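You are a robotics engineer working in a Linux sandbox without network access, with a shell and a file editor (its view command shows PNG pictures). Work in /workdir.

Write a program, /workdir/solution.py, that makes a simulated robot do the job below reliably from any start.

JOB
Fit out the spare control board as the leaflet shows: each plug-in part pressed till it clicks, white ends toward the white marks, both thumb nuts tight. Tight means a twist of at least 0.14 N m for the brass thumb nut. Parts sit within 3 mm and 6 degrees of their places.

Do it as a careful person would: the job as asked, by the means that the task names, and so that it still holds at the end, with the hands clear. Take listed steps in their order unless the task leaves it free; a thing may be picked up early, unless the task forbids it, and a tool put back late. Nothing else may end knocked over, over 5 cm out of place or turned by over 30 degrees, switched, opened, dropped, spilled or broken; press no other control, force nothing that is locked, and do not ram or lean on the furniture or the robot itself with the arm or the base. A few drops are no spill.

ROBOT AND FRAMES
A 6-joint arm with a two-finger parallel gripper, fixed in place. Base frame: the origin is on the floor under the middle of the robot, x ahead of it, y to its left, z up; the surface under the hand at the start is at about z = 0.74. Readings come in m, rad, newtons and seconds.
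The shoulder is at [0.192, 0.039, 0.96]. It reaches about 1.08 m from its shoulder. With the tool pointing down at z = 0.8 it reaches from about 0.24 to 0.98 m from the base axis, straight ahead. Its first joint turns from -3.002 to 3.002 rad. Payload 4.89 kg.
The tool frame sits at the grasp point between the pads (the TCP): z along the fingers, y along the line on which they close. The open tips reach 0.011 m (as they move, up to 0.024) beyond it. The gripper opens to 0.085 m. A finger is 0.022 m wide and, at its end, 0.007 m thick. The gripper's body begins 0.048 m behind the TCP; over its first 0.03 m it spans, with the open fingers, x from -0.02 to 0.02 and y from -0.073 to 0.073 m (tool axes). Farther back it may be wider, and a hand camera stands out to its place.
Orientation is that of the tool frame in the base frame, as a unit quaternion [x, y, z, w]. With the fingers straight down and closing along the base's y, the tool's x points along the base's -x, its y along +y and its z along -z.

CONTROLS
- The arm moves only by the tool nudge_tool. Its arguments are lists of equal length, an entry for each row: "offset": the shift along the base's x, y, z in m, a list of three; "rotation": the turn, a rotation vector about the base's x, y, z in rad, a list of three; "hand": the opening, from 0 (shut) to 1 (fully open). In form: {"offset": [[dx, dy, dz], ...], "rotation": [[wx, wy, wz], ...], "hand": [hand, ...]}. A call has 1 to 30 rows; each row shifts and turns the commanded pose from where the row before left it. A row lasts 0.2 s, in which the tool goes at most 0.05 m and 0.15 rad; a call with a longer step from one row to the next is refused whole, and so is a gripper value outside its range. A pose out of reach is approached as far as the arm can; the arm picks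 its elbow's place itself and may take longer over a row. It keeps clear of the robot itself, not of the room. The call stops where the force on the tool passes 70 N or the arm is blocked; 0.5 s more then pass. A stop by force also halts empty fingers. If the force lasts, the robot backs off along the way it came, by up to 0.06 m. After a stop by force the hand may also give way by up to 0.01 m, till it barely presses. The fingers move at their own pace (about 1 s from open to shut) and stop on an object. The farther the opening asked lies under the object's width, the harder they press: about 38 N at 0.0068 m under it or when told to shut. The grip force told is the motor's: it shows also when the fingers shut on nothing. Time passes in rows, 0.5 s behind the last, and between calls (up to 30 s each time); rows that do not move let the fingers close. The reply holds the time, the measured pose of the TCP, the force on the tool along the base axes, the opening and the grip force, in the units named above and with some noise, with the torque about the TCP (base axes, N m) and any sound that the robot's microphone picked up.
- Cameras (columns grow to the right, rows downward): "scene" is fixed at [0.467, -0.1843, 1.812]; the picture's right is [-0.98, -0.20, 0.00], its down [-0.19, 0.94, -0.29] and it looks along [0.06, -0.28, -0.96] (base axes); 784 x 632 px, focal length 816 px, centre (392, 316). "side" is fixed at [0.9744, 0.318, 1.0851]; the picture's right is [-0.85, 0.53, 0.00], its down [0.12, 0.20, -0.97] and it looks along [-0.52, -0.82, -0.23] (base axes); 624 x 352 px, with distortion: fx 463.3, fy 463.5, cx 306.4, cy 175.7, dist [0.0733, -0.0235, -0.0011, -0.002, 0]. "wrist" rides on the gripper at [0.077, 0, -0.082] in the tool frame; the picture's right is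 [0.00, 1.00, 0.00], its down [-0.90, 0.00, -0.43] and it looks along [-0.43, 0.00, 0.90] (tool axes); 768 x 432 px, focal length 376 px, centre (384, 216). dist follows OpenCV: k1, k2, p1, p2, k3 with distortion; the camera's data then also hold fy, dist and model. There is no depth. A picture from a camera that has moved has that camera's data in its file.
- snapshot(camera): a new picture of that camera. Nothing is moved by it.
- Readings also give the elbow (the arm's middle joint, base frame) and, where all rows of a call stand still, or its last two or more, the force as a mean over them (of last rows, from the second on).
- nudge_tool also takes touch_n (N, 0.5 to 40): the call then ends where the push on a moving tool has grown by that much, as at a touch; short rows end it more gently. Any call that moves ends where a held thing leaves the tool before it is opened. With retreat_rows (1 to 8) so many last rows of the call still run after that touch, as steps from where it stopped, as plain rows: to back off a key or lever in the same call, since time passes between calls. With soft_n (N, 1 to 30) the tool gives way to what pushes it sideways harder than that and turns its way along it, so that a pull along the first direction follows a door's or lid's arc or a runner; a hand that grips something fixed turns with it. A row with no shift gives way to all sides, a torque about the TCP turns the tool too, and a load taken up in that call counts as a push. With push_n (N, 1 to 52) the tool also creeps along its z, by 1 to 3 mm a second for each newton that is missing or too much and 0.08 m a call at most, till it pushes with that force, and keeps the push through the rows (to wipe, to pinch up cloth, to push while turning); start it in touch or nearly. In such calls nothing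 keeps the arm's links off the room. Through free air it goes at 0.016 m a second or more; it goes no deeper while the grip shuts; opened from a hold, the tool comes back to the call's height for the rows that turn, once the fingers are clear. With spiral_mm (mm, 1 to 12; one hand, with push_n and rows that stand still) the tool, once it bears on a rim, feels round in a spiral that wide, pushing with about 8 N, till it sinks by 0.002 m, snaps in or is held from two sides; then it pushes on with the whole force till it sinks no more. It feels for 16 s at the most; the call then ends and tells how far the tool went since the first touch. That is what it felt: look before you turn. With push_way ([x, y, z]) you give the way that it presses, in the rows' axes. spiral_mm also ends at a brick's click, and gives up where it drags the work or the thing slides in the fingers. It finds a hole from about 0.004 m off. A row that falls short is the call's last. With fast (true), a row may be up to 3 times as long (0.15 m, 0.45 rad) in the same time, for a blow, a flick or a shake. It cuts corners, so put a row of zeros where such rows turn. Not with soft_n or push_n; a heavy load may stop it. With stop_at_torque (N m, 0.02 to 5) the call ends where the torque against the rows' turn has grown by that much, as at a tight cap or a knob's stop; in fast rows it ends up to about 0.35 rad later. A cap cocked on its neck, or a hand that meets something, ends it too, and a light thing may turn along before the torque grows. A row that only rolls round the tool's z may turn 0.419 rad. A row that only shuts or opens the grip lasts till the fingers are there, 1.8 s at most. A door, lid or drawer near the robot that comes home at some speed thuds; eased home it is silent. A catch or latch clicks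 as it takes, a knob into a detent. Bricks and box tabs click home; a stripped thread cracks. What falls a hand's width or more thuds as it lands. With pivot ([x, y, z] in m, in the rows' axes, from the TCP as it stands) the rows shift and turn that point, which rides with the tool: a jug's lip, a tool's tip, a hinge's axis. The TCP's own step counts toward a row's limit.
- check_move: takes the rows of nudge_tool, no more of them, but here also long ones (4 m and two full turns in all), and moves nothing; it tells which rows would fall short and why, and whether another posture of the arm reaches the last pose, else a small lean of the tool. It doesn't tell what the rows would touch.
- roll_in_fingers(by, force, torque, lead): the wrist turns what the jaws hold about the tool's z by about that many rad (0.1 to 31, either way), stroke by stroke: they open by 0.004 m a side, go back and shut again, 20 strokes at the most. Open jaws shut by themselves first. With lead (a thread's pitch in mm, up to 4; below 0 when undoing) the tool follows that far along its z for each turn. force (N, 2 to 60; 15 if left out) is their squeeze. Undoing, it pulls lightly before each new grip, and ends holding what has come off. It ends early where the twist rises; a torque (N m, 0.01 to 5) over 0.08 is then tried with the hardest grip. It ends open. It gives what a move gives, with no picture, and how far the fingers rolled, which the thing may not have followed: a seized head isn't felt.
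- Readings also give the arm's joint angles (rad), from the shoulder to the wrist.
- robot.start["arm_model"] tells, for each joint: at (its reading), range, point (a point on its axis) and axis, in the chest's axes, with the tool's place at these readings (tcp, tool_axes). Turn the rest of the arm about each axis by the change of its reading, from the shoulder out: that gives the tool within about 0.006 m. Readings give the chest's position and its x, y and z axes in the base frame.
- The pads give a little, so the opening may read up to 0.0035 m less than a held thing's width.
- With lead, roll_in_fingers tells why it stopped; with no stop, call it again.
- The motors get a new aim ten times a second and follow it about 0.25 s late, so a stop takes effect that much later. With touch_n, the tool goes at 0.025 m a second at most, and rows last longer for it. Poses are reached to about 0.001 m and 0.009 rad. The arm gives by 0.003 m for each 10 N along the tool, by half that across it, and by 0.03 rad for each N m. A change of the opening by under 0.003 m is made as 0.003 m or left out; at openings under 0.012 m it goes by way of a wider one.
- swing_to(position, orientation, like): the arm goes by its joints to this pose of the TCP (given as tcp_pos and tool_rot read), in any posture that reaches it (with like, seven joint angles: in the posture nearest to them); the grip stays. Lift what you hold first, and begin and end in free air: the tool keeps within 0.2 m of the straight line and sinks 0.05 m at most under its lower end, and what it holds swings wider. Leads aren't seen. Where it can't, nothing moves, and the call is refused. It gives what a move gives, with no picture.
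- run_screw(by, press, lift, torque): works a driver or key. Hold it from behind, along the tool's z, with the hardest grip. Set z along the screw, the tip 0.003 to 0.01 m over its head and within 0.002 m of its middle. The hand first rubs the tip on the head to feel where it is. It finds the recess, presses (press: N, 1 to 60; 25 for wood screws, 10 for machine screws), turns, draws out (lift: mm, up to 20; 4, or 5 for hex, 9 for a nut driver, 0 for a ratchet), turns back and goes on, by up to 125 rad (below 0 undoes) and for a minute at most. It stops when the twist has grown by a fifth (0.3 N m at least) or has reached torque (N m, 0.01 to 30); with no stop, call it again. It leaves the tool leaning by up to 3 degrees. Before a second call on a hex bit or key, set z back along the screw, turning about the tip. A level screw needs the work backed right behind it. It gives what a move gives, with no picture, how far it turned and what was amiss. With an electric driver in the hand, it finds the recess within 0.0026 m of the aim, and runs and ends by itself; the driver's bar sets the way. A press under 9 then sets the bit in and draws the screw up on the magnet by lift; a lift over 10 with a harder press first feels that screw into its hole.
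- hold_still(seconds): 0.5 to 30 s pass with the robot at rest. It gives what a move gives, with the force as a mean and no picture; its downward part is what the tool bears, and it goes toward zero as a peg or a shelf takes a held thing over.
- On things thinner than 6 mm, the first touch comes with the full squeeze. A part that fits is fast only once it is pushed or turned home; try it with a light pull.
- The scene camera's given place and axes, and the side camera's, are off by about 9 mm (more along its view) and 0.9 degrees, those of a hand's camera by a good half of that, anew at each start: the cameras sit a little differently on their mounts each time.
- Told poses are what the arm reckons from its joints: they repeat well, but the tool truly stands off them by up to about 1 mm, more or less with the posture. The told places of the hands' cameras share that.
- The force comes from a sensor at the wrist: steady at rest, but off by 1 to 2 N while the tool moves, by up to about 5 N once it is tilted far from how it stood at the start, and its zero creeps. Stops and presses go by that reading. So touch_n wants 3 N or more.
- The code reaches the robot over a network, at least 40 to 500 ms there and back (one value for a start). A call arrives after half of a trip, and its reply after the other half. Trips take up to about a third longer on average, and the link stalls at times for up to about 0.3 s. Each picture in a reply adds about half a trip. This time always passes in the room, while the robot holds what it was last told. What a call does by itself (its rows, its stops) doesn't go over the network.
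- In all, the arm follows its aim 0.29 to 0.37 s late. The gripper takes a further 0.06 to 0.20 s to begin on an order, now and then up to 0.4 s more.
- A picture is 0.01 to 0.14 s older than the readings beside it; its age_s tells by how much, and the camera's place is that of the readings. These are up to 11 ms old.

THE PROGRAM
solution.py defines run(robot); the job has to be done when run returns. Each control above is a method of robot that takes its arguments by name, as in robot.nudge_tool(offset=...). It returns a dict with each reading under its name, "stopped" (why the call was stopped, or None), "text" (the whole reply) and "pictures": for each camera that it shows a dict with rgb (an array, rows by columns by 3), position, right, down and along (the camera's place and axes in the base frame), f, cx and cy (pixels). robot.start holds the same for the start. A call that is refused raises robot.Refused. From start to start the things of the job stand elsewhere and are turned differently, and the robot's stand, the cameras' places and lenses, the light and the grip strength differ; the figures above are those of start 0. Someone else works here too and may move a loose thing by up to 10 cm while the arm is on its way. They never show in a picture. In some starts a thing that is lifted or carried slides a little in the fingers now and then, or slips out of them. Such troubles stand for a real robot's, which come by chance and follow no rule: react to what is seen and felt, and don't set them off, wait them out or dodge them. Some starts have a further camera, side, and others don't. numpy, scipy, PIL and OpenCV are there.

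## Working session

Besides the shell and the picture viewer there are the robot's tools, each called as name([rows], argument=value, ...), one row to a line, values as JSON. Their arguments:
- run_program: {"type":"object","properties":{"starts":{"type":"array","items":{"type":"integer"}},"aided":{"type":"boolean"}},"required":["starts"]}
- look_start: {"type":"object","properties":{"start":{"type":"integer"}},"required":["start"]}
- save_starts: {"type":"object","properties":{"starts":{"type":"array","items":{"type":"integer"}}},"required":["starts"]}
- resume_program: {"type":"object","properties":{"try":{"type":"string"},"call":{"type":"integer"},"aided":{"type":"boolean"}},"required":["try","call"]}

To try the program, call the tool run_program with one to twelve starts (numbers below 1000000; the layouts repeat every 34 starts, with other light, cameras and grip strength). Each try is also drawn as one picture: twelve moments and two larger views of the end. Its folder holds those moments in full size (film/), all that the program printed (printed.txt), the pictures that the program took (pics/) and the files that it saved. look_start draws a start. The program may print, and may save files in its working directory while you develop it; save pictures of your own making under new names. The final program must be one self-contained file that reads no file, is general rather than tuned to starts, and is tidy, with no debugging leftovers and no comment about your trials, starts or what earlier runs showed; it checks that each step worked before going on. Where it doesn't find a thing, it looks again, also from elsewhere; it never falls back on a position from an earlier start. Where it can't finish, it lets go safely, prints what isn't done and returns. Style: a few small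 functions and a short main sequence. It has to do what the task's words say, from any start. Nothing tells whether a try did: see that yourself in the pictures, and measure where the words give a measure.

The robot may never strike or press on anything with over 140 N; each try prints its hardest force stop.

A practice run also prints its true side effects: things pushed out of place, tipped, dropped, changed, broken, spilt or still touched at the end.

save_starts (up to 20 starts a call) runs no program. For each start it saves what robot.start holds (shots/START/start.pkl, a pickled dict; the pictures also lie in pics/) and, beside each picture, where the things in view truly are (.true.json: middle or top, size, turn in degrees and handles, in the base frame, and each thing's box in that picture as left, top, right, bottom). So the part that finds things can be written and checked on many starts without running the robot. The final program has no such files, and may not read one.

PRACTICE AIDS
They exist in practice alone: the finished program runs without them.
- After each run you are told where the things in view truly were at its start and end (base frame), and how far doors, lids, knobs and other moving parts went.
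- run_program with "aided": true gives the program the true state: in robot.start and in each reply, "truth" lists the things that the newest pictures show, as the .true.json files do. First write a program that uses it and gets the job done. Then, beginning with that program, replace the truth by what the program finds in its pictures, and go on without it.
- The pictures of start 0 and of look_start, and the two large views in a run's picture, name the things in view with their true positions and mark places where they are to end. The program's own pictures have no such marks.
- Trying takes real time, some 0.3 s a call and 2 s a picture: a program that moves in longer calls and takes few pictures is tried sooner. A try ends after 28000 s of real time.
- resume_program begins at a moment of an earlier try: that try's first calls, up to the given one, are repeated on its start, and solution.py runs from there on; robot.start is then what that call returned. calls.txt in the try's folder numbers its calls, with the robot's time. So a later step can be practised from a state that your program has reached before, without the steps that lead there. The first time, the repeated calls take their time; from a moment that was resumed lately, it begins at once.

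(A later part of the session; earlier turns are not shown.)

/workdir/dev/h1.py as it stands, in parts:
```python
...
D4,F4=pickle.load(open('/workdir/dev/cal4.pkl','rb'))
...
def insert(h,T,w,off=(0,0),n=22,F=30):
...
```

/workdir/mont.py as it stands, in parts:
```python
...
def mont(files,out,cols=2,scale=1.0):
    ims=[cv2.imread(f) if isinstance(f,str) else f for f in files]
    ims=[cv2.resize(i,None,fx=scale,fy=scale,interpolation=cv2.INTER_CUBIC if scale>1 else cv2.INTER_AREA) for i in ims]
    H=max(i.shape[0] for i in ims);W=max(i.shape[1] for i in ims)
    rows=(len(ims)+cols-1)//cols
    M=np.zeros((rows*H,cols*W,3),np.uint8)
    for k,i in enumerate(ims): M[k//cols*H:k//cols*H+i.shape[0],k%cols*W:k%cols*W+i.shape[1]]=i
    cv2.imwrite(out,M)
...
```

```bash
cd /workdir; cat dev/h0.py; cat dev/dims.py; cat dev/rect.py; cat mont.py; ls shots/0 shots/0/pics; cat shots/0/pics/000_scene.true.json | head -c 3000
```

```text
import pickle, numpy as np
from kin import *
CAM=pose(np.array([[0,1,0],[-0.903,0,-0.4297],[-0.4297,0,0.903]]).T,[0.077,0,-0.0816])
class H:
    def __init__(s,robot):
        s.r=robot; s.k=Kinematics(robot.start); s.last=robot.start; s.T=s.meas(); s.h=1.0; s.shots=[]
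    def meas(s): return pose(Rotation.from_quat(s.last['tool_rot']).as_matrix(),s.last['tcp_pos'])
    def ok(s,T):
        q=s.k.solve(T); return q[2]>0.15 and abs(q[5])<2.95
    def go(s,T,step=0.045,hand=None,rot=0.14,**kw):
        if hand is not None: s.h=hand
        w=Rotation.from_matrix(T[:3,:3]@s.T[:3,:3].T).as_rotvec()
        dq=s.k.solve(T)[5]-s.k.solve(s.T)[5]
        a=np.linalg.norm(w)
        if a>1.5 and dq*w[2]>0: w=w/a*(a-2*np.pi)
        d=T[:3,3]-s.T[:3,3]
        n=int(max(1,np.ceil(np.linalg.norm(d)/step),np.ceil(np.linalg.norm(w)/rot)))
        for i in range(0,n,30):
            m=min(30,n-i)
            s.last=s.r.nudge_tool(offset=[list(d/n)]*m,rotation=[list(w/n)]*m,hand=[s.h]*m,**kw)
        s.T=T.copy()
        if s.last['stopped'] or 'out of reach' in s.last['text']:
            print('STOP',s.last['text']); s.T=s.meas()
        return s.last
    def snap(s,tag,cam='wrist',still=True):
        if still: s.last=s.r.hold_still(seconds=0.5)
        r=s.r.snapshot(camera=cam); p=dict(r['pictures'][cam]); p['tag']=tag; p['T']=s.meas(); p['cmd']=s.T.copy(); p['width']=s.last['gripper_width']; p['truth']=r.get('truth'); p['cam']=cam
        s.shots.append(p); pickle.dump(s.shots,open('shots.pkl','wb')); return p
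    def look(s,tag,target,dist,yaw,pitch=25.4,down=0.0,zmin=0.80):
        R=hand_down(np.radians(yaw),np.radians(pitch))
        C=pose(R)@CAM
        T=pose(R,np.array(target)-dist*unit(C[:3,2]+down*C[:3,1])-C[:3,3])
        if not s.ok(T) or T[2,3]<zmin: print('skip',tag,yaw,T[:3,3],s.k.solve(T)); return
        if np.linalg.norm(T[:3,:3]-s.T[:3,:3])>0.3 or np.linalg.norm(T[:3,3]-s.T[:3,3])>0.06:
            for X in (s.T,T):
                U=X.copy(); U[2,3]=max(U[2,3],0.86); s.go(U)
        s.go(T); s.snap(tag)
import pickle,cv2,numpy as np,sys,itertools
from kin import *
from rect import told,D4
sys.path.insert(0,'/workdir'); from mont import mont
GAMMA=2.2
def box(cx,cy,sx,sy,z0,z1,mat='k',mode='all'): return (np.array([cx-sx/2,cy-sy/2,z0]),np.array([cx+sx/2,cy+sy/2,z1]),mat,mode)
def samples(B,step):
    out=[]
    for b,(lo,hi,m,mode) in enumerate(B):
        if mode=='none': continue
        for a in range(3):
            L=hi[a]-lo[a]
            if L<1.9: continue
            n=max(1,int((L-1.5)/step)); i,j=[(1,2),(0,2),(0,1)][a]
            for s,t in itertools.product((0,1),(0,1)):
                if mode in('top','hole') and (a==2 or t==0): continue
                for u in (np.arange(n)+.5)/n:
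                    fr=np.zeros(3); fr[a]=(0.75+u*(L-1.5))/L; fr[i]=s; fr[j]=t
                    n1=np.eye(3)[i]*(2*s-1); n2=np.eye(3)[j]*(2*t-1)
                    out.append((b,fr,np.eye(3)[a],n1,n2))
    return [np.array(x) for x in zip(*out)]
def pts(B,S):
    lo=np.array([b[0] for b in B])[S[0]]; hi=np.array([b[1] for b in B])[S[0]]; return lo+S[1]*(hi-lo)
def hidden(P,eye,B):
    B=[b for b in B if b[3]!='hole']
    lo=np.array([b[0] for b in B])+.05; hi=np.array([b[1] for b in B])-.05; k=(hi>lo).all(1); lo,hi=lo[k],hi[k]
    d=1/(unit(eye-P)+1e-9)[:,None]; a=(lo-P[:,None])*d; b=(hi-P[:,None])*d
    t0=np.minimum(a,b).max(-1); t1=np.maximum(a,b).min(-1)
    return ((t1>t0)&(t1>0)).any(1)
def proj(M,P,f=375.7):
    Q=P/1000@M[:3,:3].T+M[:3,3]; return Q[:,:2]/Q[:,2:]*f+[383.5,215.5]
def measure(im,uv,nr,reach):
    s=np.arange(-reach-1,reach+1.01,.5); tg=nr[:,::-1]*[1,-1]; pr=0
    for k in(-1,0,1):
        g=(uv[:,None]+s[:,None]*nr[:,None]+k*tg[:,None]).astype(np.float32); pr=pr+cv2.remap(im,g,None,cv2.INTER_CUBIC)/3
    g=np.linalg.norm(pr[:,2:]-pr[:,:-2],axis=-1)*(116/np.maximum(pr.mean((1,2)),.005)**(1-1/GAMMA))[:,None]; s=s[1:-1]
    pk=(g[:,1:-1]>=g[:,2:])&(g[:,1:-1]>=g[:,:-2])
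    i=(g[:,1:-1]*pk*np.exp(-.5*(s[1:-1]/(reach*.6))**2)).argmax(1)+1; r=np.arange(len(i))
    a,b,c=g[r,i-1],g[r,i],g[r,i+1]
    return s[i]+.25*np.clip((a-c)/(a-2*b+c-1e-6),-1,1),b*pk.any(1)
def fingermask(uv): return (uv[:,1]>272)&(np.abs(uv[:,0]-384)>120)
def fit(shots,build,place,P,fixed=(),reaches=(6,4,4,3,3,2,2,2,2),step=2.,mask=fingermask,crop=None,out='../tmp/a.png',show=None,sc=3,cols=4):
    """P dict of params; build(P,shot)->boxes; place(P,shot)->object->camera"""
    keys=[k for k in P if k not in fixed]; P=dict(P); P0=dict(P)
    ims=[cv2.GaussianBlur((p['rgb'].astype(np.float32)/255)**GAMMA,(0,0),.6) for p in shots]
    for reach in reaches:
        Js=[];rs=[];ws=[];dbg=[]
        for p,im in zip(shots,ims):
            B=build(P,p); S=samples(B,step); X=pts(B,S); M=place(P,p); eye=inv(M)[:3,3]*1000
            v=unit(eye-X); uv=proj(M,X)
            ok=((dot(v,S[3])>0.05)|(dot(v,S[4])>0.05))&~hidden(X,eye,B)&(uv>5).all(1)&(uv<[762,426]).all(1)&~mask(uv)
            sil=(dot(v,S[3])<0)|(dot(v,S[4])<0)
            S=[s[ok] for s in S]; X=X[ok]; uv=uv[ok]
            if not len(X): dbg.append((uv,uv)); continue
            t=unit(proj(M,X+S[2]*.1)-uv); nr=t[:,::-1]*[1,-1]
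            d,g=measure(im,uv,nr,reach)
            J=[]
            for k in keys:
                Q=dict(P); Q[k]+=0.01; J.append(dot(proj(place(Q,p),pts(build(Q,p),S))-uv,nr)/0.01)
            Js.append(np.array(J).T); rs.append(d); ws.append(np.clip((g-2)/12,0,1)); dbg.append((uv,(uv+nr*d[:,None])[g>5]))
        J,r,w=np.vstack(Js),np.concatenate(rs),np.concatenate(ws); dx=np.zeros(len(keys))
        for _ in range(6):
            W=w/(1+((r-J@dx)/(reach*.25))**2); A=J.T@(J*W[:,None])+np.eye(len(keys))*.3
            dx=np.linalg.solve(A,J.T@(W*r)-.05*np.array([P[k]-P0[k] for k in keys]))
        for k,e in zip(keys,dx): P[k]+=e
    sd=np.sqrt(np.diag(np.linalg.inv(A)))
    print('med',np.median(np.abs(r[w>.5])).round(3),', '.join(f'{k}={P[k]:.2f}'+(f'(±{s:.1f})' if s>.15 else '') for k,s in zip(keys,sd)))
    tiles=[]
    for i in (show or range(len(shots))):
        uv,m=dbg[i]; im=cv2.resize(shots[i]['rgb'][...,::-1],None,fx=sc,fy=sc,interpolation=cv2.INTER_CUBIC)
        for q in uv: cv2.circle(im,tuple(np.round((q+.5)*sc-.5).astype(int)),1,(0,255,0),-1)
        if crop: im=cv2.getRectSubPix(im,(crop*sc,crop*sc),tuple(map(float,uv.mean(0)*sc)) if len(uv) else (0,0))
        tiles.append(im)
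    mont(tiles,out,cols); return P
def P6(P,pre): return pose(turn(np.array([P[pre+a] for a in 'abc'])/100),np.array([P[pre+a] for a in 'xyz'])/1000)
def z6(pre): return {pre+a:0. for a in 'xyzabc'}
import pickle,cv2,numpy as np,sys
from kin import *
np.set_printoptions(precision=4,suppress=True,linewidth=150)
def told(p):
    R=np.array([p['right'],p['down'],p['along']]).T
    U,_,V=np.linalg.svd(R); return pose(U@V,p['position'])
D4=pose(turn(np.array([0.3965,9.5238,-1.0547])/1000),np.array([-5.5624,0.4556,-14.7883])/1000)
def rectify(p,C,F,z,x0,x1,y0,y1,s):
    """frame F, mm, x right, y up"""
    K=np.array([[p['f'],0,p['cx']-.5],[0,p['f'],p['cy']-.5],[0,0,1]])
    Ci=inv(C)@F; h=K@np.c_[Ci[:3,0]/s/1000,-Ci[:3,1]/s/1000,Ci[:3,:3]@np.array([x0,y1,z])/1000+Ci[:3,3]]
    return cv2.warpPerspective(p['rgb'][...,::-1],h,(int((x1-x0)*s),int((y1-y0)*s)),flags=cv2.WARP_INVERSE_MAP|cv2.INTER_CUBIC)
def grid(im,x0,x1,y0,y1,s,g=10):
    im=im.copy(); o=im.copy()
    for x in range(int(np.ceil(x0/g))*g,int(x1)+1,g):
        cv2.line(o,(int((x-x0)*s),0),(int((x-x0)*s),5000),(255,255,255),1); cv2.putText(im,str(x),(int((x-x0)*s)+2,12),0,.38,(0,255,255),1)
    for y in range(int(np.ceil(y0/g))*g,int(y1)+1,g):
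        cv2.line(o,(0,int((y1-y)*s)),(5000,int((y1-y)*s)),(255,255,255),1); cv2.putText(im,str(y),(2,int((y1-y)*s)-2),0,.38,(0,255,255),1)
    return cv2.addWeighted(im,.8,o,.2,0)
if __name__=='__main__':
    S=pickle.load(open('/workdir/runs/005_start4/shots.pkl','rb'))
    F=pose(turn([0,0,-np.pi/2]),[0.619,0.338,0.7404])
    B=(-160,160,-95,95,5.5)
    R=np.array([rectify(p,told(p)@D4,F,12,*B) for p in S[:16]]).astype(np.float32); R[R.sum(-1)==0]=np.nan
    cv2.imwrite('../tmp/a.png',grid(np.nan_to_num(np.nanmedian(R,0)*1.3).clip(0,255).astype(np.uint8),*B))
    from PIL import Image
    sys.path.insert(0,'..'); from mont import mont
    mont([np.clip(S[i]['rgb'][:330,150:620,::-1]*1.6,0,255).astype(np.uint8) for i in (8,11,16,19)],'../tmp/b.png',2,1.9)
import sys,cv2,numpy as np
def mont(files,out,cols=2,scale=1.0):
    ims=[cv2.imread(f) if isinstance(f,str) else f for f in files]
    ims=[cv2.resize(i,None,fx=scale,fy=scale,interpolation=cv2.INTER_CUBIC if scale>1 else cv2.INTER_AREA) for i in ims]
    H=max(i.shape[0] for i in ims);W=max(i.shape[1] for i in ims)
    rows=(len(ims)+cols-1)//cols
    M=np.zeros((rows*H,cols*W,3),np.uint8)
    for k,i in enumerate(ims): M[k//cols*H:k//cols*H+i.shape[0],k%cols*W:k%cols*W+i.shape[1]]=i
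    cv2.imwrite(out,M)
if __name__=='__main__':
    mont(sys.argv[4:],sys.argv[1],int(sys.argv[2]),float(sys.argv[3]))
shots/0:
pics
start.pkl

shots/0/pics:
000_scene.json
000_scene.png
000_scene.true.json
000_side.json
000_side.png
000_side.true.json
000_wrist.json
000_wrist.png
000_wrist.true.json
{"time_s": 0.0, "things": [{"name": "vented hood", "centre": [0.327, -0.736, 0.767], "size": [0.216, 0.044, 0.013], "yaw": -45.0, "tilt": 0, "foot_top_z": [0.761, 0.774], "box": [526, 92, 594, 161]}, {"name": "stepper driver", "centre": [0.695, -0.555, 0.748], "size": [0.017, 0.023, 0.026], "yaw": 136.0, "tilt": 96, "foot_top_z": [0.739, 0.758], "box": [290, 225, 308, 249]}, {"name": "stepper driver", "centre": [0.784, -0.284, 0.748], "size": [0.017, 0.023, 0.026], "yaw": 79.0, "tilt": 96, "foot_top_z": [0.739, 0.758], "box": [174, 403, 198, 425]}, {"name": "stepper driver", "centre": [0.508, -0.38, 0.748], "size": [0.017, 0.023, 0.026], "yaw": -121.0, "tilt": 96, "foot_top_z": [0.739, 0.758], "box": [396, 374, 420, 396]}, {"name": "stepper driver", "centre": [0.614, -0.22, 0.748], "size": [0.017, 0.023, 0.026], "yaw": 44.0, "tilt": 96, "foot_top_z": [0.739, 0.758], "box": [288, 479, 313, 498]}, {"name": "processor module", "centre": [0.436, -0.395, 0.748], "size": [0.021, 0.049, 0.016], "yaw": -85.0, "tilt": 0, "foot_top_z": [0.74, 0.756], "box": [444, 374, 483, 394]}, {"name": "orange relay", "centre": [0.64, -0.583, 0.75], "size": [0.017, 0.02, 0.028], "yaw": -83.0, "tilt": 90, "foot_top_z": [0.74, 0.76], "box": [332, 215, 353, 233]}, {"name": "orange relay", "centre": [0.345, -0.421, 0.748], "size": [0.017, 0.02, 0.028], "yaw": -149.0, "tilt": 90, "foot_top_z": [0.74, 0.757], "box": [522, 368, 548, 390]}, {"name": "red fuse", "centre": [0.437, -0.687, 0.742], "size": [0.005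, 0.019, 0.019], "yaw": -17.0, "tilt": 87, "foot_top_z": [0.739, 0.745], "box": [491, 178, 508, 193]}, {"name": "blue fuse", "centre": [0.604, -0.651, 0.742], "size": [0.005, 0.019, 0.019], "yaw": 99.0, "tilt": 87, "foot_top_z": [0.739, 0.745], "box": [372, 180, 386, 194]}, {"name": "yellow fuse", "centre": [0.476, -0.884, 0.742], "size": [0.005, 0.019, 0.019], "yaw": 75.0, "tilt": 87, "foot_top_z": [0.739, 0.745], "box": [488, 52, 504, 67]}, {"name": "brass thumb nut", "centre": [0.518, -0.703, 0.747], "size": [0.022, 0.022, 0.014], "yaw": -76.0, "tilt": 0, "foot_top_z": [0.74, 0.754], "box": [437, 154, 453, 172]}, {"name": "brass thumb nut", "centre": [0.616, -0.474, 0.759], "size": [0.022, 0.022, 0.014], "yaw": 57.0, "tilt": 0, "foot_top_z": [0.752, 0.766], "box": [334, 290, 351, 308]}, {"name": "fuse and hood holder", "centre": [0.348, -0.716, 0.756], "size": [0.125, 0.24, 0.032], "yaw": -135.0, "tilt": 0, "foot_top_z": [0.74, 0.772], "box": [480, 89, 603, 268]}]}
```

```bash
cd /workdir; python mont.py tmp/a.png 3 0.8 shots/{0,1,2,3,4,5}/pics/000_scene.png; python mont.py tmp/b.png 3 0.8 shots/{0,1,2,3,4,5}/pics/000_wrist.png; cat /tmp/l.py; head -50 /tmp/all.txt; ls runs/008_start4 runs/008_start4/pics runs/006_start4/pics | head -120
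```

```text
import json,pickle,numpy as np,glob
for s in range(34):
    d=pickle.load(open(f'shots/{s}/start.pkl','rb'))
    th={}
    for f in glob.glob(f'shots/{s}/pics/*.true.json'):
        for t in json.load(open(f))['things']:
            th[(t['name'],tuple(t['centre']))]=t
    print('==',s,d['tcp_pos'],d['tool_rot'],list(d['pictures']), d['arm_model']['point'][1], d['chest position'])
    for k in sorted(th):
        t=th[k]
        print('   ',t['name'][:14].ljust(14),t['centre'],t.get('yaw'),t.get('tilt'),t.get('foot_top_z'), {k:v for k,v in t.items() if k not in('name','centre','size','yaw','tilt','foot_top_z','box')} or '')
== 0 [0.3454, -0.4979, 1.0709] [0.0, 1.0, -0.001, 0.0] ['scene', 'wrist', 'side'] [0.1924, 0.0388, 0.0] [-0.0, 0.0001, 0.9601]
    blue fuse      [0.604, -0.651, 0.742] 99.0 87 [0.739, 0.745] 
    brass thumb nu [0.518, -0.703, 0.747] -76.0 0 [0.74, 0.754] 
    brass thumb nu [0.616, -0.474, 0.759] 57.0 0 [0.752, 0.766] 
    fuse and hood  [0.348, -0.716, 0.756] -135.0 0 [0.74, 0.772] 
    orange relay   [0.345, -0.421, 0.748] -149.0 90 [0.74, 0.757] 
    orange relay   [0.64, -0.583, 0.75] -83.0 90 [0.74, 0.76] 
    processor modu [0.436, -0.395, 0.748] -85.0 0 [0.74, 0.756] 
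    red fuse       [0.437, -0.687, 0.742] -17.0 87 [0.739, 0.745] 
    stepper driver [0.508, -0.38, 0.748] -121.0 96 [0.739, 0.758] 
    stepper driver [0.614, -0.22, 0.748] 44.0 96 [0.739, 0.758] 
    stepper driver [0.695, -0.555, 0.748] 136.0 96 [0.739, 0.758] 
    stepper driver [0.784, -0.284, 0.748] 79.0 96 [0.739, 0.758] 
    vented hood    [0.327, -0.736, 0.767] -45.0 0 [0.761, 0.774] 
    yellow fuse    [0.476, -0.884, 0.742] 75.0 87 [0.739, 0.745] 
== 1 [0.634, 0.0149, 1.063] [0.0, 1.0, 0.0, 0.001] ['scene', 'wrist', 'side'] [0.0888, 0.135, 0.0] [-0.0001, 0.0, 0.96]
    blue fuse      [0.588, -0.16, 0.742] -166.0 87 [0.739, 0.745] 
    brass thumb nu [0.642, -0.406, 0.747] 149.0 0 [0.74, 0.754] 
    brass thumb nu [0.688, -0.3, 0.747] 54.0 0 [0.74, 0.754] 
    module holder  [0.802, 0.08, 0.747] -90.0 0 [0.74, 0.754] 
    orange relay   [0.768, 0.182, 0.748] -61.0 90 [0.74, 0.757] 
    orange relay   [0.913, 0.175, 0.748] -39.0 90 [0.74, 0.757] 
    processor modu [0.628, -0.04, 0.748] 123.0 0 [0.74, 0.756] 
    red fuse       [0.925, -0.198, 0.742] -167.0 87 [0.739, 0.745] 
    stepper driver [0.696, -0.008, 0.748] -161.0 96 [0.739, 0.758] 
    stepper driver [0.856, 0.227, 0.748] -104.0 96 [0.739, 0.758] 
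    stepper driver [0.925, -0.028, 0.748] 63.0 96 [0.739, 0.758] 
    stepper driver [0.936, -0.144, 0.748] -151.0 96 [0.739, 0.758] 
    vented hood    [0.798, -0.478, 0.767] 0.0 0 [0.761, 0.774] 
    yellow fuse    [0.669, -0.142, 0.742] -1.0 87 [0.739, 0.745] 
== 2 [0.5067, 0.2467, 1.1102] [-0.001, 1.0, 0.0, 0.001] ['scene', 'wrist', 'side'] [0.0274, 0.1341, 0.0] [-0.0001, 0.0, 0.9601]
    blue fuse      [0.413, 0.495, 0.742] -125.0 87 [0.739, 0.745] 
    brass thumb nu [0.598, 0.408, 0.759] -48.0 0 [0.752, 0.766] 
    brass thumb nu [0.74, 0.296, 0.747] -38.0 0 [0.74, 0.754] 
    fuse and hood  [0.601, 0.094, 0.756] -87.0 0 [0.74, 0.772] 
    orange relay   [0.365, 0.355, 0.748] -171.0 90 [0.74, 0.757] 
    orange relay   [0.734, 0.515, 0.748] -115.0 90 [0.74, 0.757] 
    processor modu [0.557, 0.739, 0.748] -179.0 0 [0.74, 0.756] 
    red fuse       [0.546, 0.215, 0.742] 3.0 87 [0.739, 0.745] 
    stepper driver [0.354, 0.462, 0.748] 171.0 96 [0.739, 0.758] 
    stepper driver [0.71, 0.373, 0.75] 31.0 118 [0.734, 0.766] 
    stepper driver [0.75, 0.577, 0.748] 24.0 96 [0.739, 0.758] 
    stepper driver [0.768, 0.632, 0.748] 150.0 96 [0.739, 0.758] 
    vented hood    [0.602, 0.065, 0.767] 3.0 0 [0.761, 0.774] 
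    yellow fuse    [0.747, 0.35, 0.742] 153.0 87 [0.739, 0.745] 
== 3 [0.5278, -0.145, 1.0945] [-0.001, 1.0, 0.0, 0.0] ['scene', 'wrist', 'side'] [0.1354, 0.1156, 0.0] [0.0001, 0.0001, 0.9601]
    bar towel      [0.793, -0.162, 0.76] None None None {'corners': [[0.676, -0.198, 0.743], [0.824, -0.275, 0.759], [0.888, -0.158, 0.761], [0.753, -0.045, 0.741]], 'top_z': 0.813, 'own_corners': [[0.753, -0.045, 0.741], [0.835, -0.121, 0.741], [0.787, -0.251, 0.741], [0.676, -0.198, 0.743]], 'lies_open': 0.27}
    blue fuse      [0.534, 0.29, 0.742] 6.0 87 [0.739, 0.745] 
    brass thumb nu [0.518, 0.231, 0.747] 2.0 0 [0.74, 0.754] 
    brass thumb nu [0.592, 0.329, 0.759] -112.0 0 [0.752, 0.766] 
runs/006_start4/pics:
000_scene.json
000_scene.png
000_side.json
000_side.png
000_wrist.json
000_wrist.png
006_wrist.json
006_wrist.png
012_wrist.json
012_wrist.png
018_wrist.json
018_wrist.png
024_wrist.json
024_wrist.png
030_wrist.json
030_wrist.png
036_wrist.json
036_wrist.png
042_wrist.json
042_wrist.png
048_wrist.json
048_wrist.png
054_wrist.json
054_wrist.png
060_wrist.json
060_wrist.png
066_wrist.json
066_wrist.png
072_wrist.json
072_wrist.png
078_wrist.json
078_wrist.png
084_wrist.json
084_wrist.png
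090_wrist.json
090_wrist.png
096_wrist.json
096_wrist.png
102_wrist.json
102_wrist.png
108_wrist.json
108_wrist.png
114_wrist.json
114_wrist.png
120_wrist.json
120_wrist.png
126_wrist.json
126_wrist.png
131_wrist.json
131_wrist.png
137_wrist.json
137_wrist.png
143_wrist.json
143_wrist.png
149_wrist.json
149_wrist.png
154_wrist.json
154_wrist.png
160_wrist.json
160_wrist.png
166_wrist.json
166_wrist.png
172_wrist.json
172_wrist.png
177_wrist.json
177_wrist.png
183_wrist.json
183_wrist.png
188_wrist.json
188_wrist.png
194_wrist.json
194_wrist.png
200_wrist.json
200_wrist.png
205_wrist.json
205_wrist.png
210_wrist.json
210_wrist.png
216_wrist.json
216_wrist.png
222_wrist.json
222_wrist.png
227_wrist.json
227_wrist.png
232_wrist.json
232_wrist.png
238_wrist.json
238_wrist.png
244_side.json
244_side.png
246_wrist.json
246_wrist.png
252_side.json
252_side.png
254_wrist.json
254_wrist.png
259_side.json
259_side.png
261_wrist.json
261_wrist.png
266_side.json
266_side.png
268_wrist.json
268_wrist.png
274_side.json
274_side.png
276_wrist.json
276_wrist.png

runs/008_start4:
calls.txt
film
film.png
pics
printed.txt
shots.pkl
solution.py

runs/008_start4/pics:
```

View /workdir/tmp/a.png

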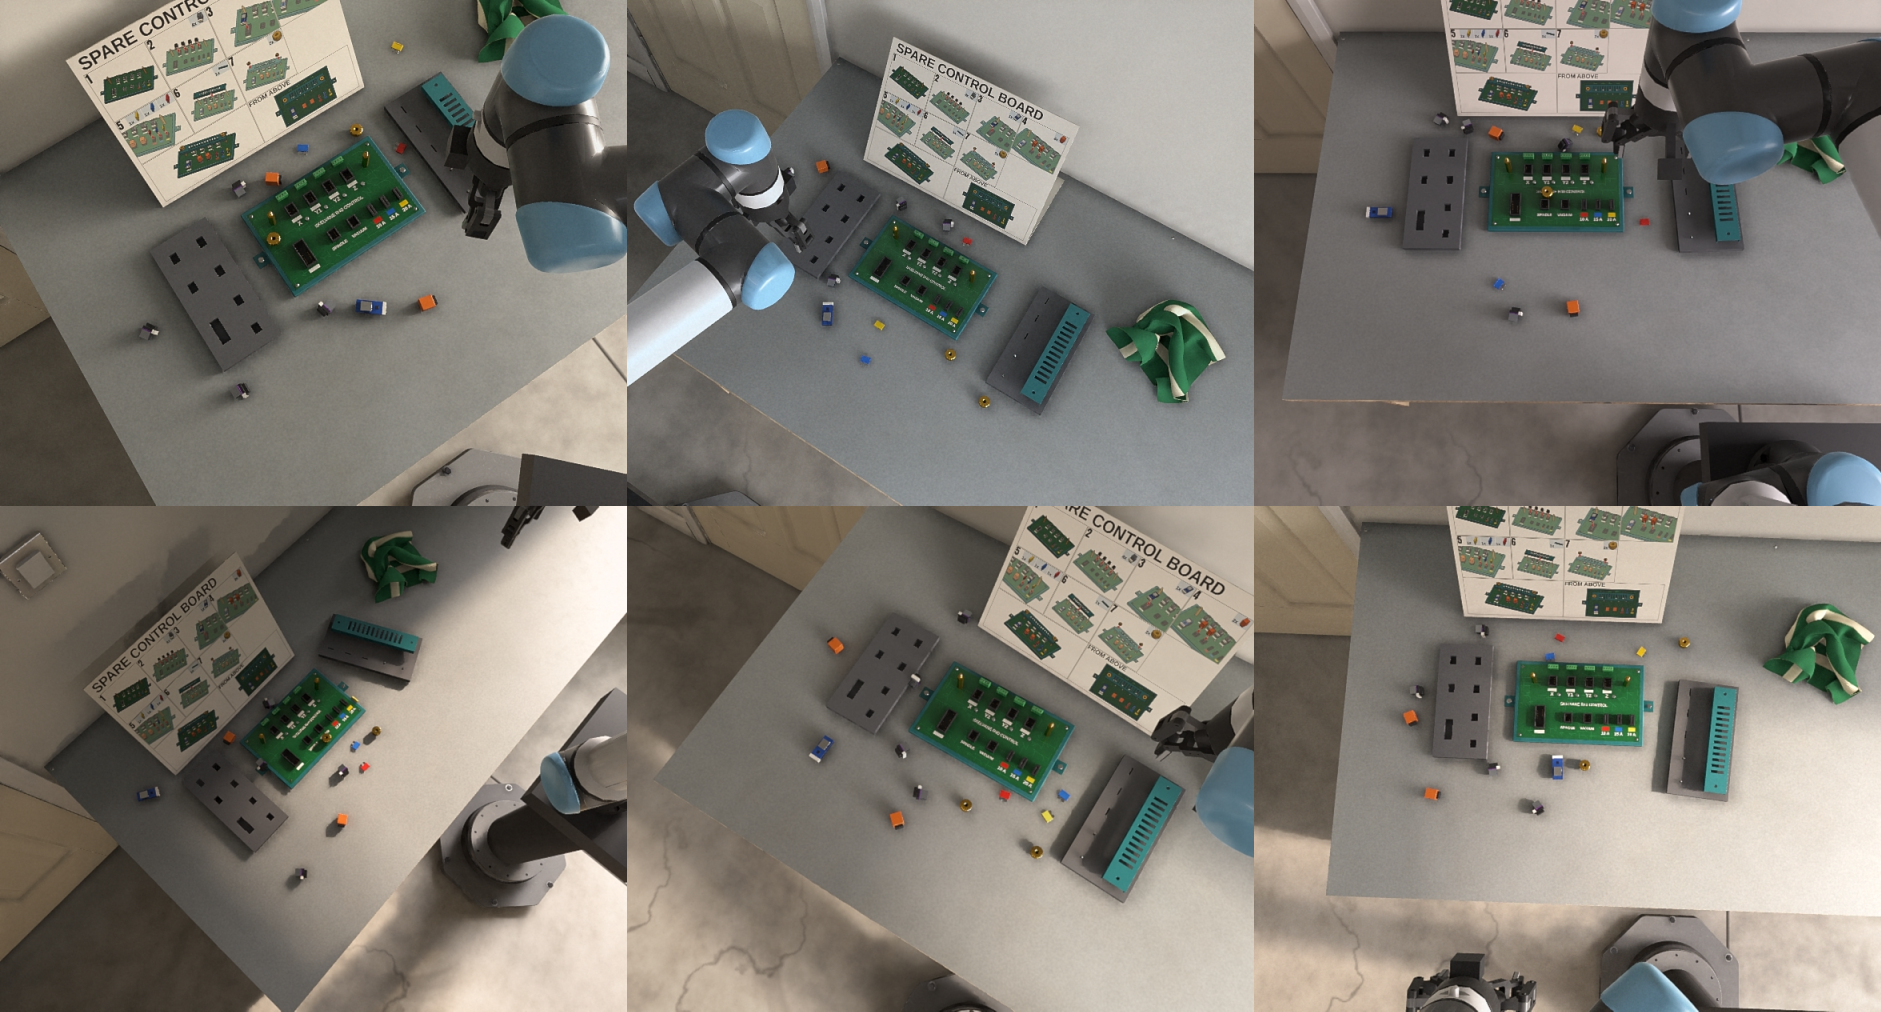

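View /workdir/tmp/b.png

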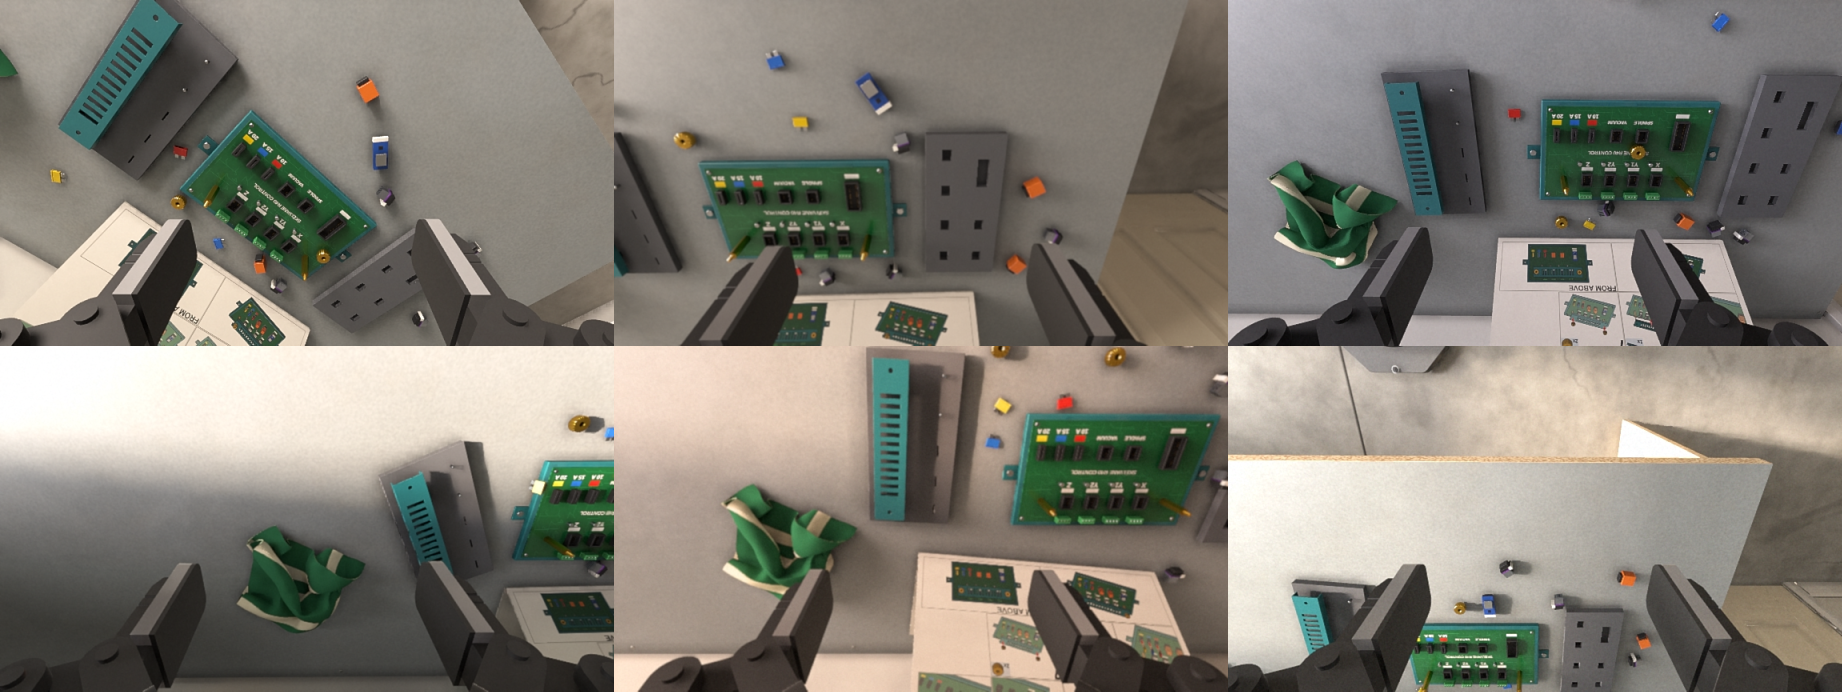

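```bash
cd /workdir; python - <<'E'
import pickle,sys,numpy as np
from mont import mont
S=pickle.load(open('runs/006_start4/shots.pkl','rb'))
print([(i,p['tag']) for i,p in enumerate(S)])
idx=[0,2,4,6,8,10,12,14,16,18,20,22,24,26,28,30,32,34]
mont([S[i]['rgb'][60:330,230:540,::-1].copy() for i in idx],'tmp/a.png',6,1.0)
S=pickle.load(open('runs/008_start4/shots.pkl','rb'))
print([(i,p['tag']) for i,p in enumerate(S)])
mont([p['rgb'][100:432,184:584,::-1].copy() for p in S[:20]],'tmp/b.png',5,0.95)
E
```

```text
[(0, 'driver'), (1, 'driver'), (2, 'driver'), (3, 'driver'), (4, 'driver'), (5, 'driver'), (6, 'driver'), (7, 'relay'), (8, 'relay'), (9, 'relay'), (10, 'relay'), (11, 'relay'), (12, 'relay'), (13, 'relay'), (14, 'proc'), (15, 'proc'), (16, 'proc'), (17, 'proc'), (18, 'proc'), (19, 'proc'), (20, 'proc'), (21, 'fuse'), (22, 'nut'), (23, 'nut'), (24, 'nut'), (25, 'nut'), (26, 'nut'), (27, 'nut'), (28, 'nut'), (29, 'hood'), (30, 'hood'), (31, 'hood'), (32, 'hood'), (33, 'hood'), (34, 'hood'), (35, 'hood'), (36, 'hood'), (37, 'holder'), (38, 'holder'), (39, 'holder'), (40, 'holder'), (41, 'grip'), (42, 'gripw'), (43, 'grip'), (44, 'gripw'), (45, 'grip'), (46, 'gripw'), (47, 'grip'), (48, 'gripw'), (49, 'grip'), (50, 'gripw')]
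[(0, 'dpre'), (1, 'dhold'), (2, 'preplace'), (3, 'placed'), (4, 'dpre'), (5, 'dhold'), (6, 'hover'), (7, 'in'), (8, 'done'), (9, 'fpre'), (10, 'fhold'), (11, 'preplace'), (12, 'placed'), (13, 'fpre'), (14, 'fhold'), (15, 'hover'), (16, 'in'), (17, 'done')]
```

View /workdir/tmp/a.png

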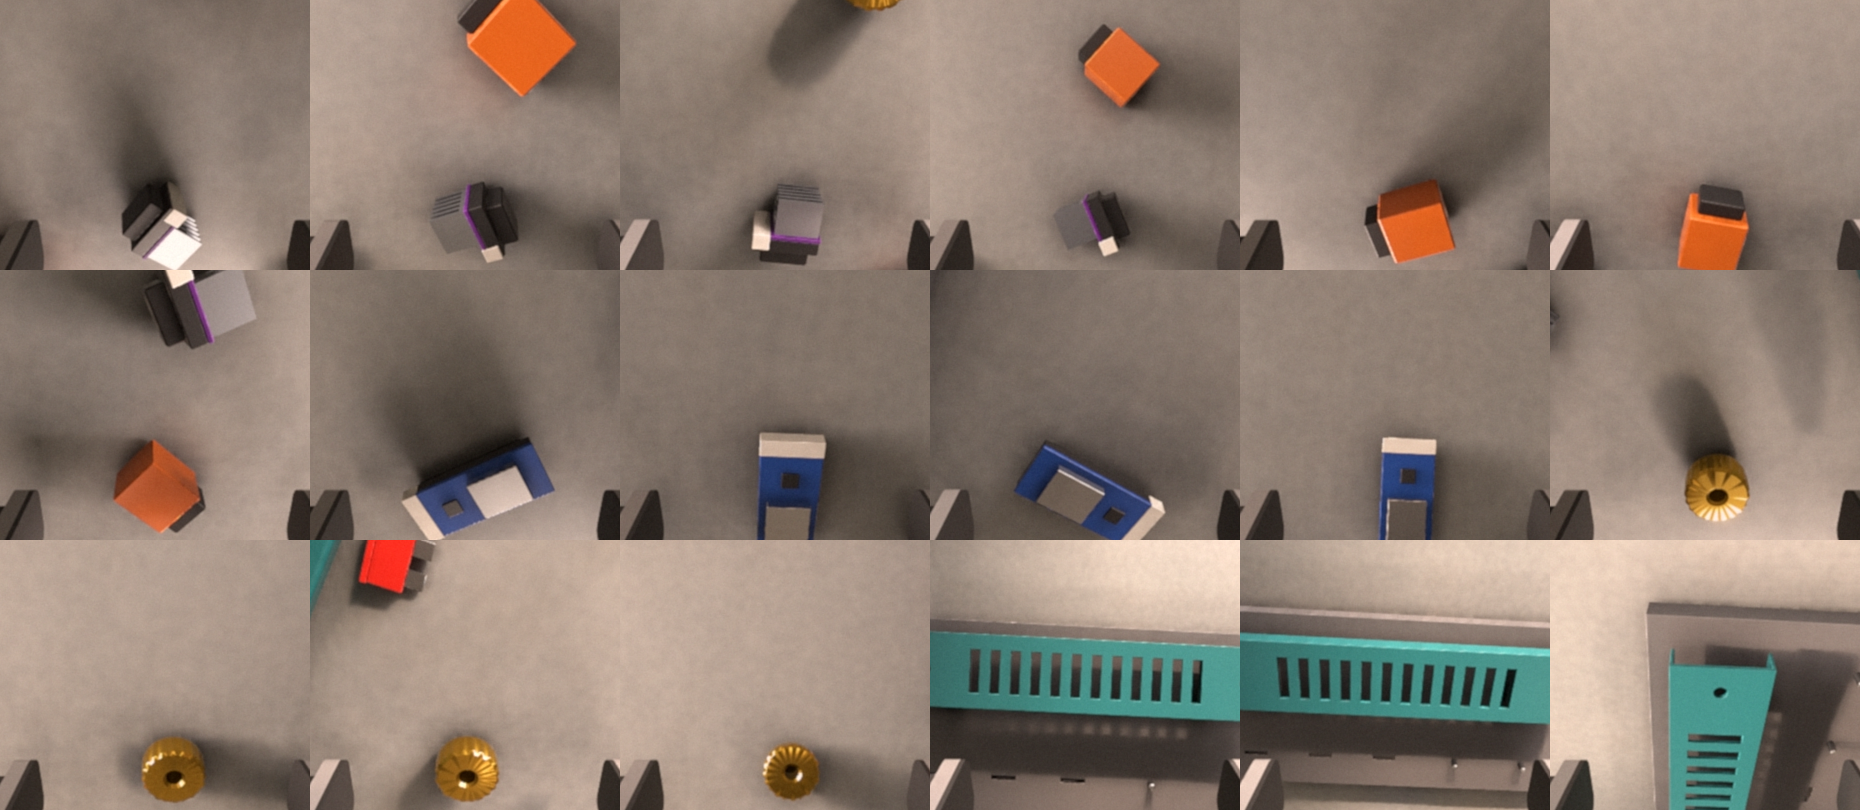

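View /workdir/tmp/b.png

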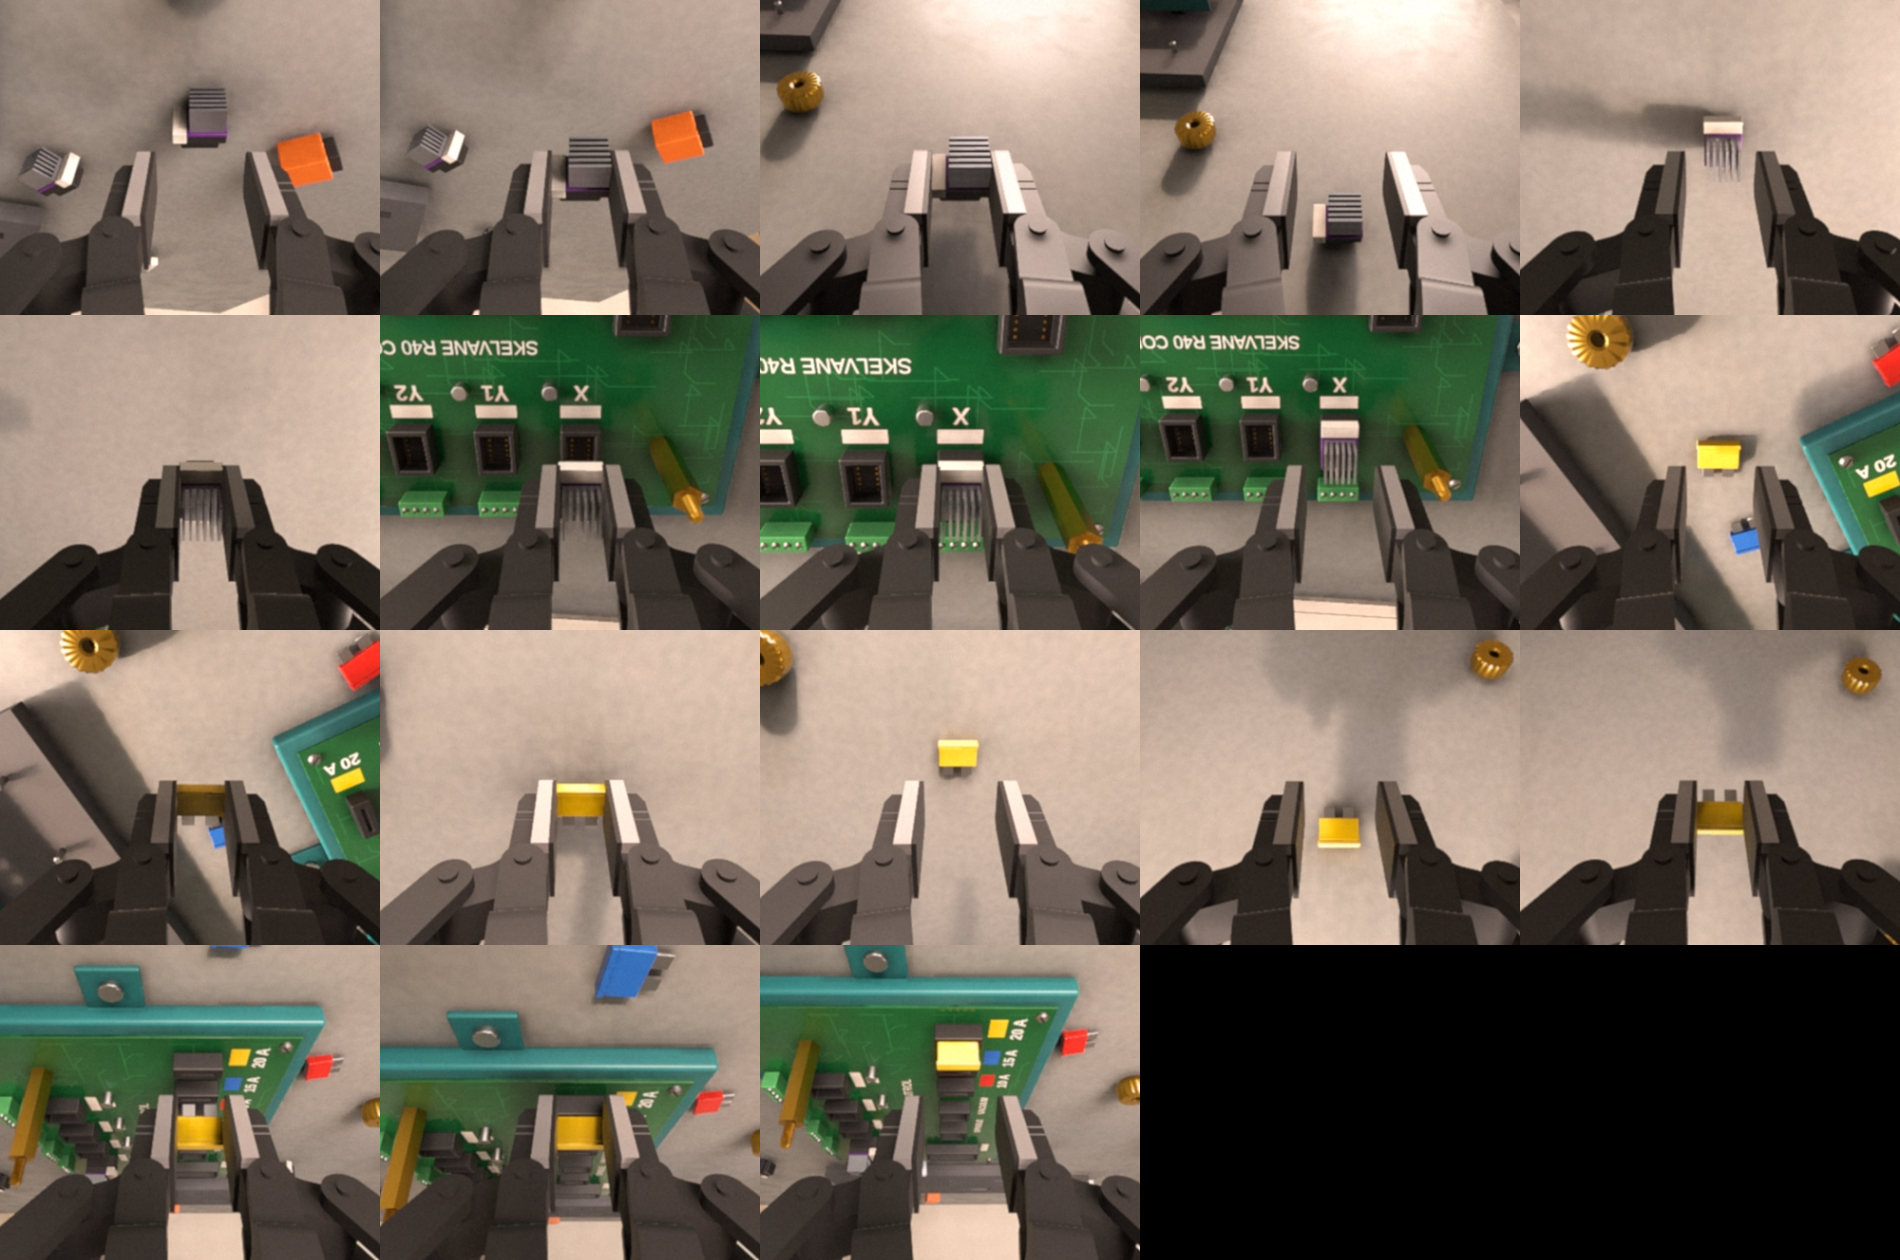

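```bash
cd /workdir; grep -A16 '^== 4 ' /tmp/all.txt | cut -c1-110; python - <<'E'
import sys; sys.path.insert(0,'dev')
from h1 import *
print(F4, np.degrees(np.arctan2(F4[1,0],F4[0,0])))
S=pickle.load(open('runs/006_start4/shots.pkl','rb'))
from mont import mont
mont([S[i]['rgb'][:,:,::-1].copy() for i in (29,31,33,35,36,38)],'tmp/a.png',2,1.2)
E
cat dev/fit2.py | head -60
```

```text
== 4 [0.5566, 0.0614, 1.0909] [-0.001, 1.0, -0.001, 0.0] ['scene', 'wrist', 'side'] [0.0803, 0.1365, 0.0] [-0.
    bar towel      [0.743, -0.162, 0.76] None None None {'corners': [[0.626, -0.198, 0.743], [0.774, -0.275, 0
    blue fuse      [0.56, 0.164, 0.742] 171.0 87 [0.739, 0.745] 
    brass thumb nu [0.443, 0.158, 0.747] -61.0 0 [0.74, 0.754] 
    brass thumb nu [0.452, 0.307, 0.747] -75.0 0 [0.74, 0.754] 
    control board  [0.863, 0.256, 0.873] -95.0 0 [0.74, 1.005] 
    fuse and hood  [0.566, 0.046, 0.756] -93.0 0 [0.74, 0.772] 
    orange relay   [0.364, 0.399, 0.748] -132.0 90 [0.74, 0.757] 
    orange relay   [0.601, 0.697, 0.748] 75.0 90 [0.74, 0.757] 
    processor modu [0.407, 0.593, 0.748] -93.0 0 [0.74, 0.756] 
    red fuse       [0.505, 0.256, 0.742] -169.0 87 [0.739, 0.745] 
    stepper driver [0.43, 0.39, 0.748] -67.0 96 [0.739, 0.758] 
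    stepper driver [0.483, 0.462, 0.748] 152.0 96 [0.739, 0.758] 
    stepper driver [0.615, 0.516, 0.751] 84.0 94 [0.739, 0.764] 
    stepper driver [0.79, 0.508, 0.748] -1.0 96 [0.739, 0.758] 
    vented hood    [0.564, 0.017, 0.767] -3.0 0 [0.761, 0.774] 
    yellow fuse    [0.514, 0.17, 0.742] -29.0 87 [0.739, 0.745] 
[[-0.    1.    0.    0.61]
 [-1.   -0.   -0.    0.34]
 [-0.   -0.    1.    0.74]
 [ 0.    0.    0.    1.  ]] -90.01810723669702
from dims import *
from rect import rectify,grid
S=pickle.load(open('/workdir/runs/006_start4/shots.pkl','rb')); S5=pickle.load(open('/workdir/runs/005_start4/shots.pkl','rb')); D,F=pickle.load(open('cal4.pkl','rb'))
X=np.mean([inv(p['T'])@told(p) for p in S5+S if p['cam']=='wrist'],0); print(X, X@D)
def lying(c,yaw,tilt,h,flip=1):
    z=turn(UP*np.radians(yaw))@[np.sin(np.radians(tilt)),0,np.cos(np.radians(tilt))]; y=unit(np.cross(z,UP))*flip; R=np.c_[np.cross(y,z),y,z]
    return pose(R,np.array(c)-z*h/2000)
def run(sh,F,build,P,out,**kw):
    sh=[dict(p,i=i) for i,p in enumerate(sh)]
    P=dict(P,**z6('o'))
    def place(P,p): return inv(told(p)@D@P6({**z6('v'),**{'v'+a:P.get(f"v{p['i']}{a}",0) for a in 'xy'}},'v'))@F@P6(P,'o')
    P=fit(sh,build,place,P,fixed=[k for k in P if k[0]!='o'],reaches=(6,4,3),out=out,**kw)
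    for p in sh[1:]: P.update({f"v{p['i']}{a}":0. for a in 'xy'})
    P=fit(sh,build,place,P,reaches=(4,3,3,3,2,2,2,2),out=out,**kw); print((F@P6(P,'o'))[:3])
def fuse(P,p):
    g=lambda s:[P[k] for k in s.split()]
    return [box(0,s*P['py'],1,P['ph'],0,P['pz']) for s in(-1,1)]+[box(0,0,*g('bw bh pz bz')),box(0,0,*g('cw ch bz cz'))]
run([p for p in S if p['tag']=='fuse']+[S5[i] for i in(8,9,16,20)]+[p for p in S if p['tag']=='nut'][3:5],lying([0.514,0.17,0.7425],151,87,19),fuse,dict(py=4.6,ph=5,pz=6.5,bw=4,bh=18,bz=17,cw=5,ch=19,cz=19),'../tmp/a.png',crop=80,sc=4,step=1.2,cols=5,show=range(5))
def hood(P,p):
    g=lambda s:[P[k] for k in s.split()]
    return [box(0,0,*g('l w'),0,13)]+[box((i-5.5)*P['pitch'],0,*g('sw sl'),13,13,'k','hole') for i in range(12)]+[box(*g('hx hy hl hw'),-21,P['hz'])]
#run([p for p in S if p['tag']=='hood'],pose(turn(UP*np.radians(-3)),[0.564,0.017,0.761]),hood,dict(l=216,w=44,pitch=12,sw=5.5,sl=26,hx=0,hy=29,hl=240,hw=125,hz=-7),'../tmp/b.png',sc=1,step=3,cols=2,show=[0,5])
def tip(w): return -33+np.sqrt(57.5**2-(w/2-5.5)**2)
def fing(P,p):
    w=p['width']*1000; t=tip(w)+P['t']
    return [box(P['x'],P['y']+s*(w/2+P['g']+P['th']/2),P['w'],P['th'],t-P['l'],t) for s in(-1,1)]
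G=[p for p in S if p['tag']=='gripw']; print([p['width'] for p in G])
fit(G[:4],fing,lambda P,p:inv(X@D),dict(t=-3,x=0,y=0,g=1.2,th=6.3,w=22,l=36),reaches=(5,4,3,3,2,2),mask=lambda uv:uv[:,0]<0,out='../tmp/c.png',sc=2,crop=330,cols=3,show=[1,2,3])
ims=[cv2.imread(f'../tmp/{k}.png') for k in 'abc']; W=max(i.shape[1] for i in ims)
cv2.imwrite('../tmp/d.png',np.vstack([np.pad(i,((0,0),(0,W-i.shape[1]),(0,0))) for i in ims]))
T=[]
for i in (16,19,20,21):
  for x in(-95,95):
    p=S5[i]; M=inv(told(p)@D)@F; c=proj(M,np.array([[x,42,45.]]))[0]
    if not(40<c[0]<730 and 40<c[1]<400): continue
    im=cv2.resize(p['rgb'][...,::-1],None,fx=4,fy=4,interpolation=cv2.INTER_CUBIC)
    for z in range(10,80,5):
        q=(proj(M,np.array([[x,42,z*1.]]))[0]+.5)*4-.5; cv2.circle(im,tuple(q.round().astype(int)),2,(255,255,0),-1)
        if z%10==0: cv2.putText(im,str(z),(int(q[0])+40,int(q[1])+4),0,.45,(255,255,255),1)
    T.append(cv2.getRectSubPix(im,(330,500),tuple(map(float,(c+[0,10])*4))))
mont(T[:5],'../tmp/b.png',5)
ims=[cv2.imread(f'../tmp/{k}.png') for k in 'abc']; W=max(i.shape[1] for i in ims)
cv2.imwrite('../tmp/d.png',np.vstack([np.pad(i,((0,0),(0,W-i.shape[1]),(0,0))) for i in ims])[:1250])
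```

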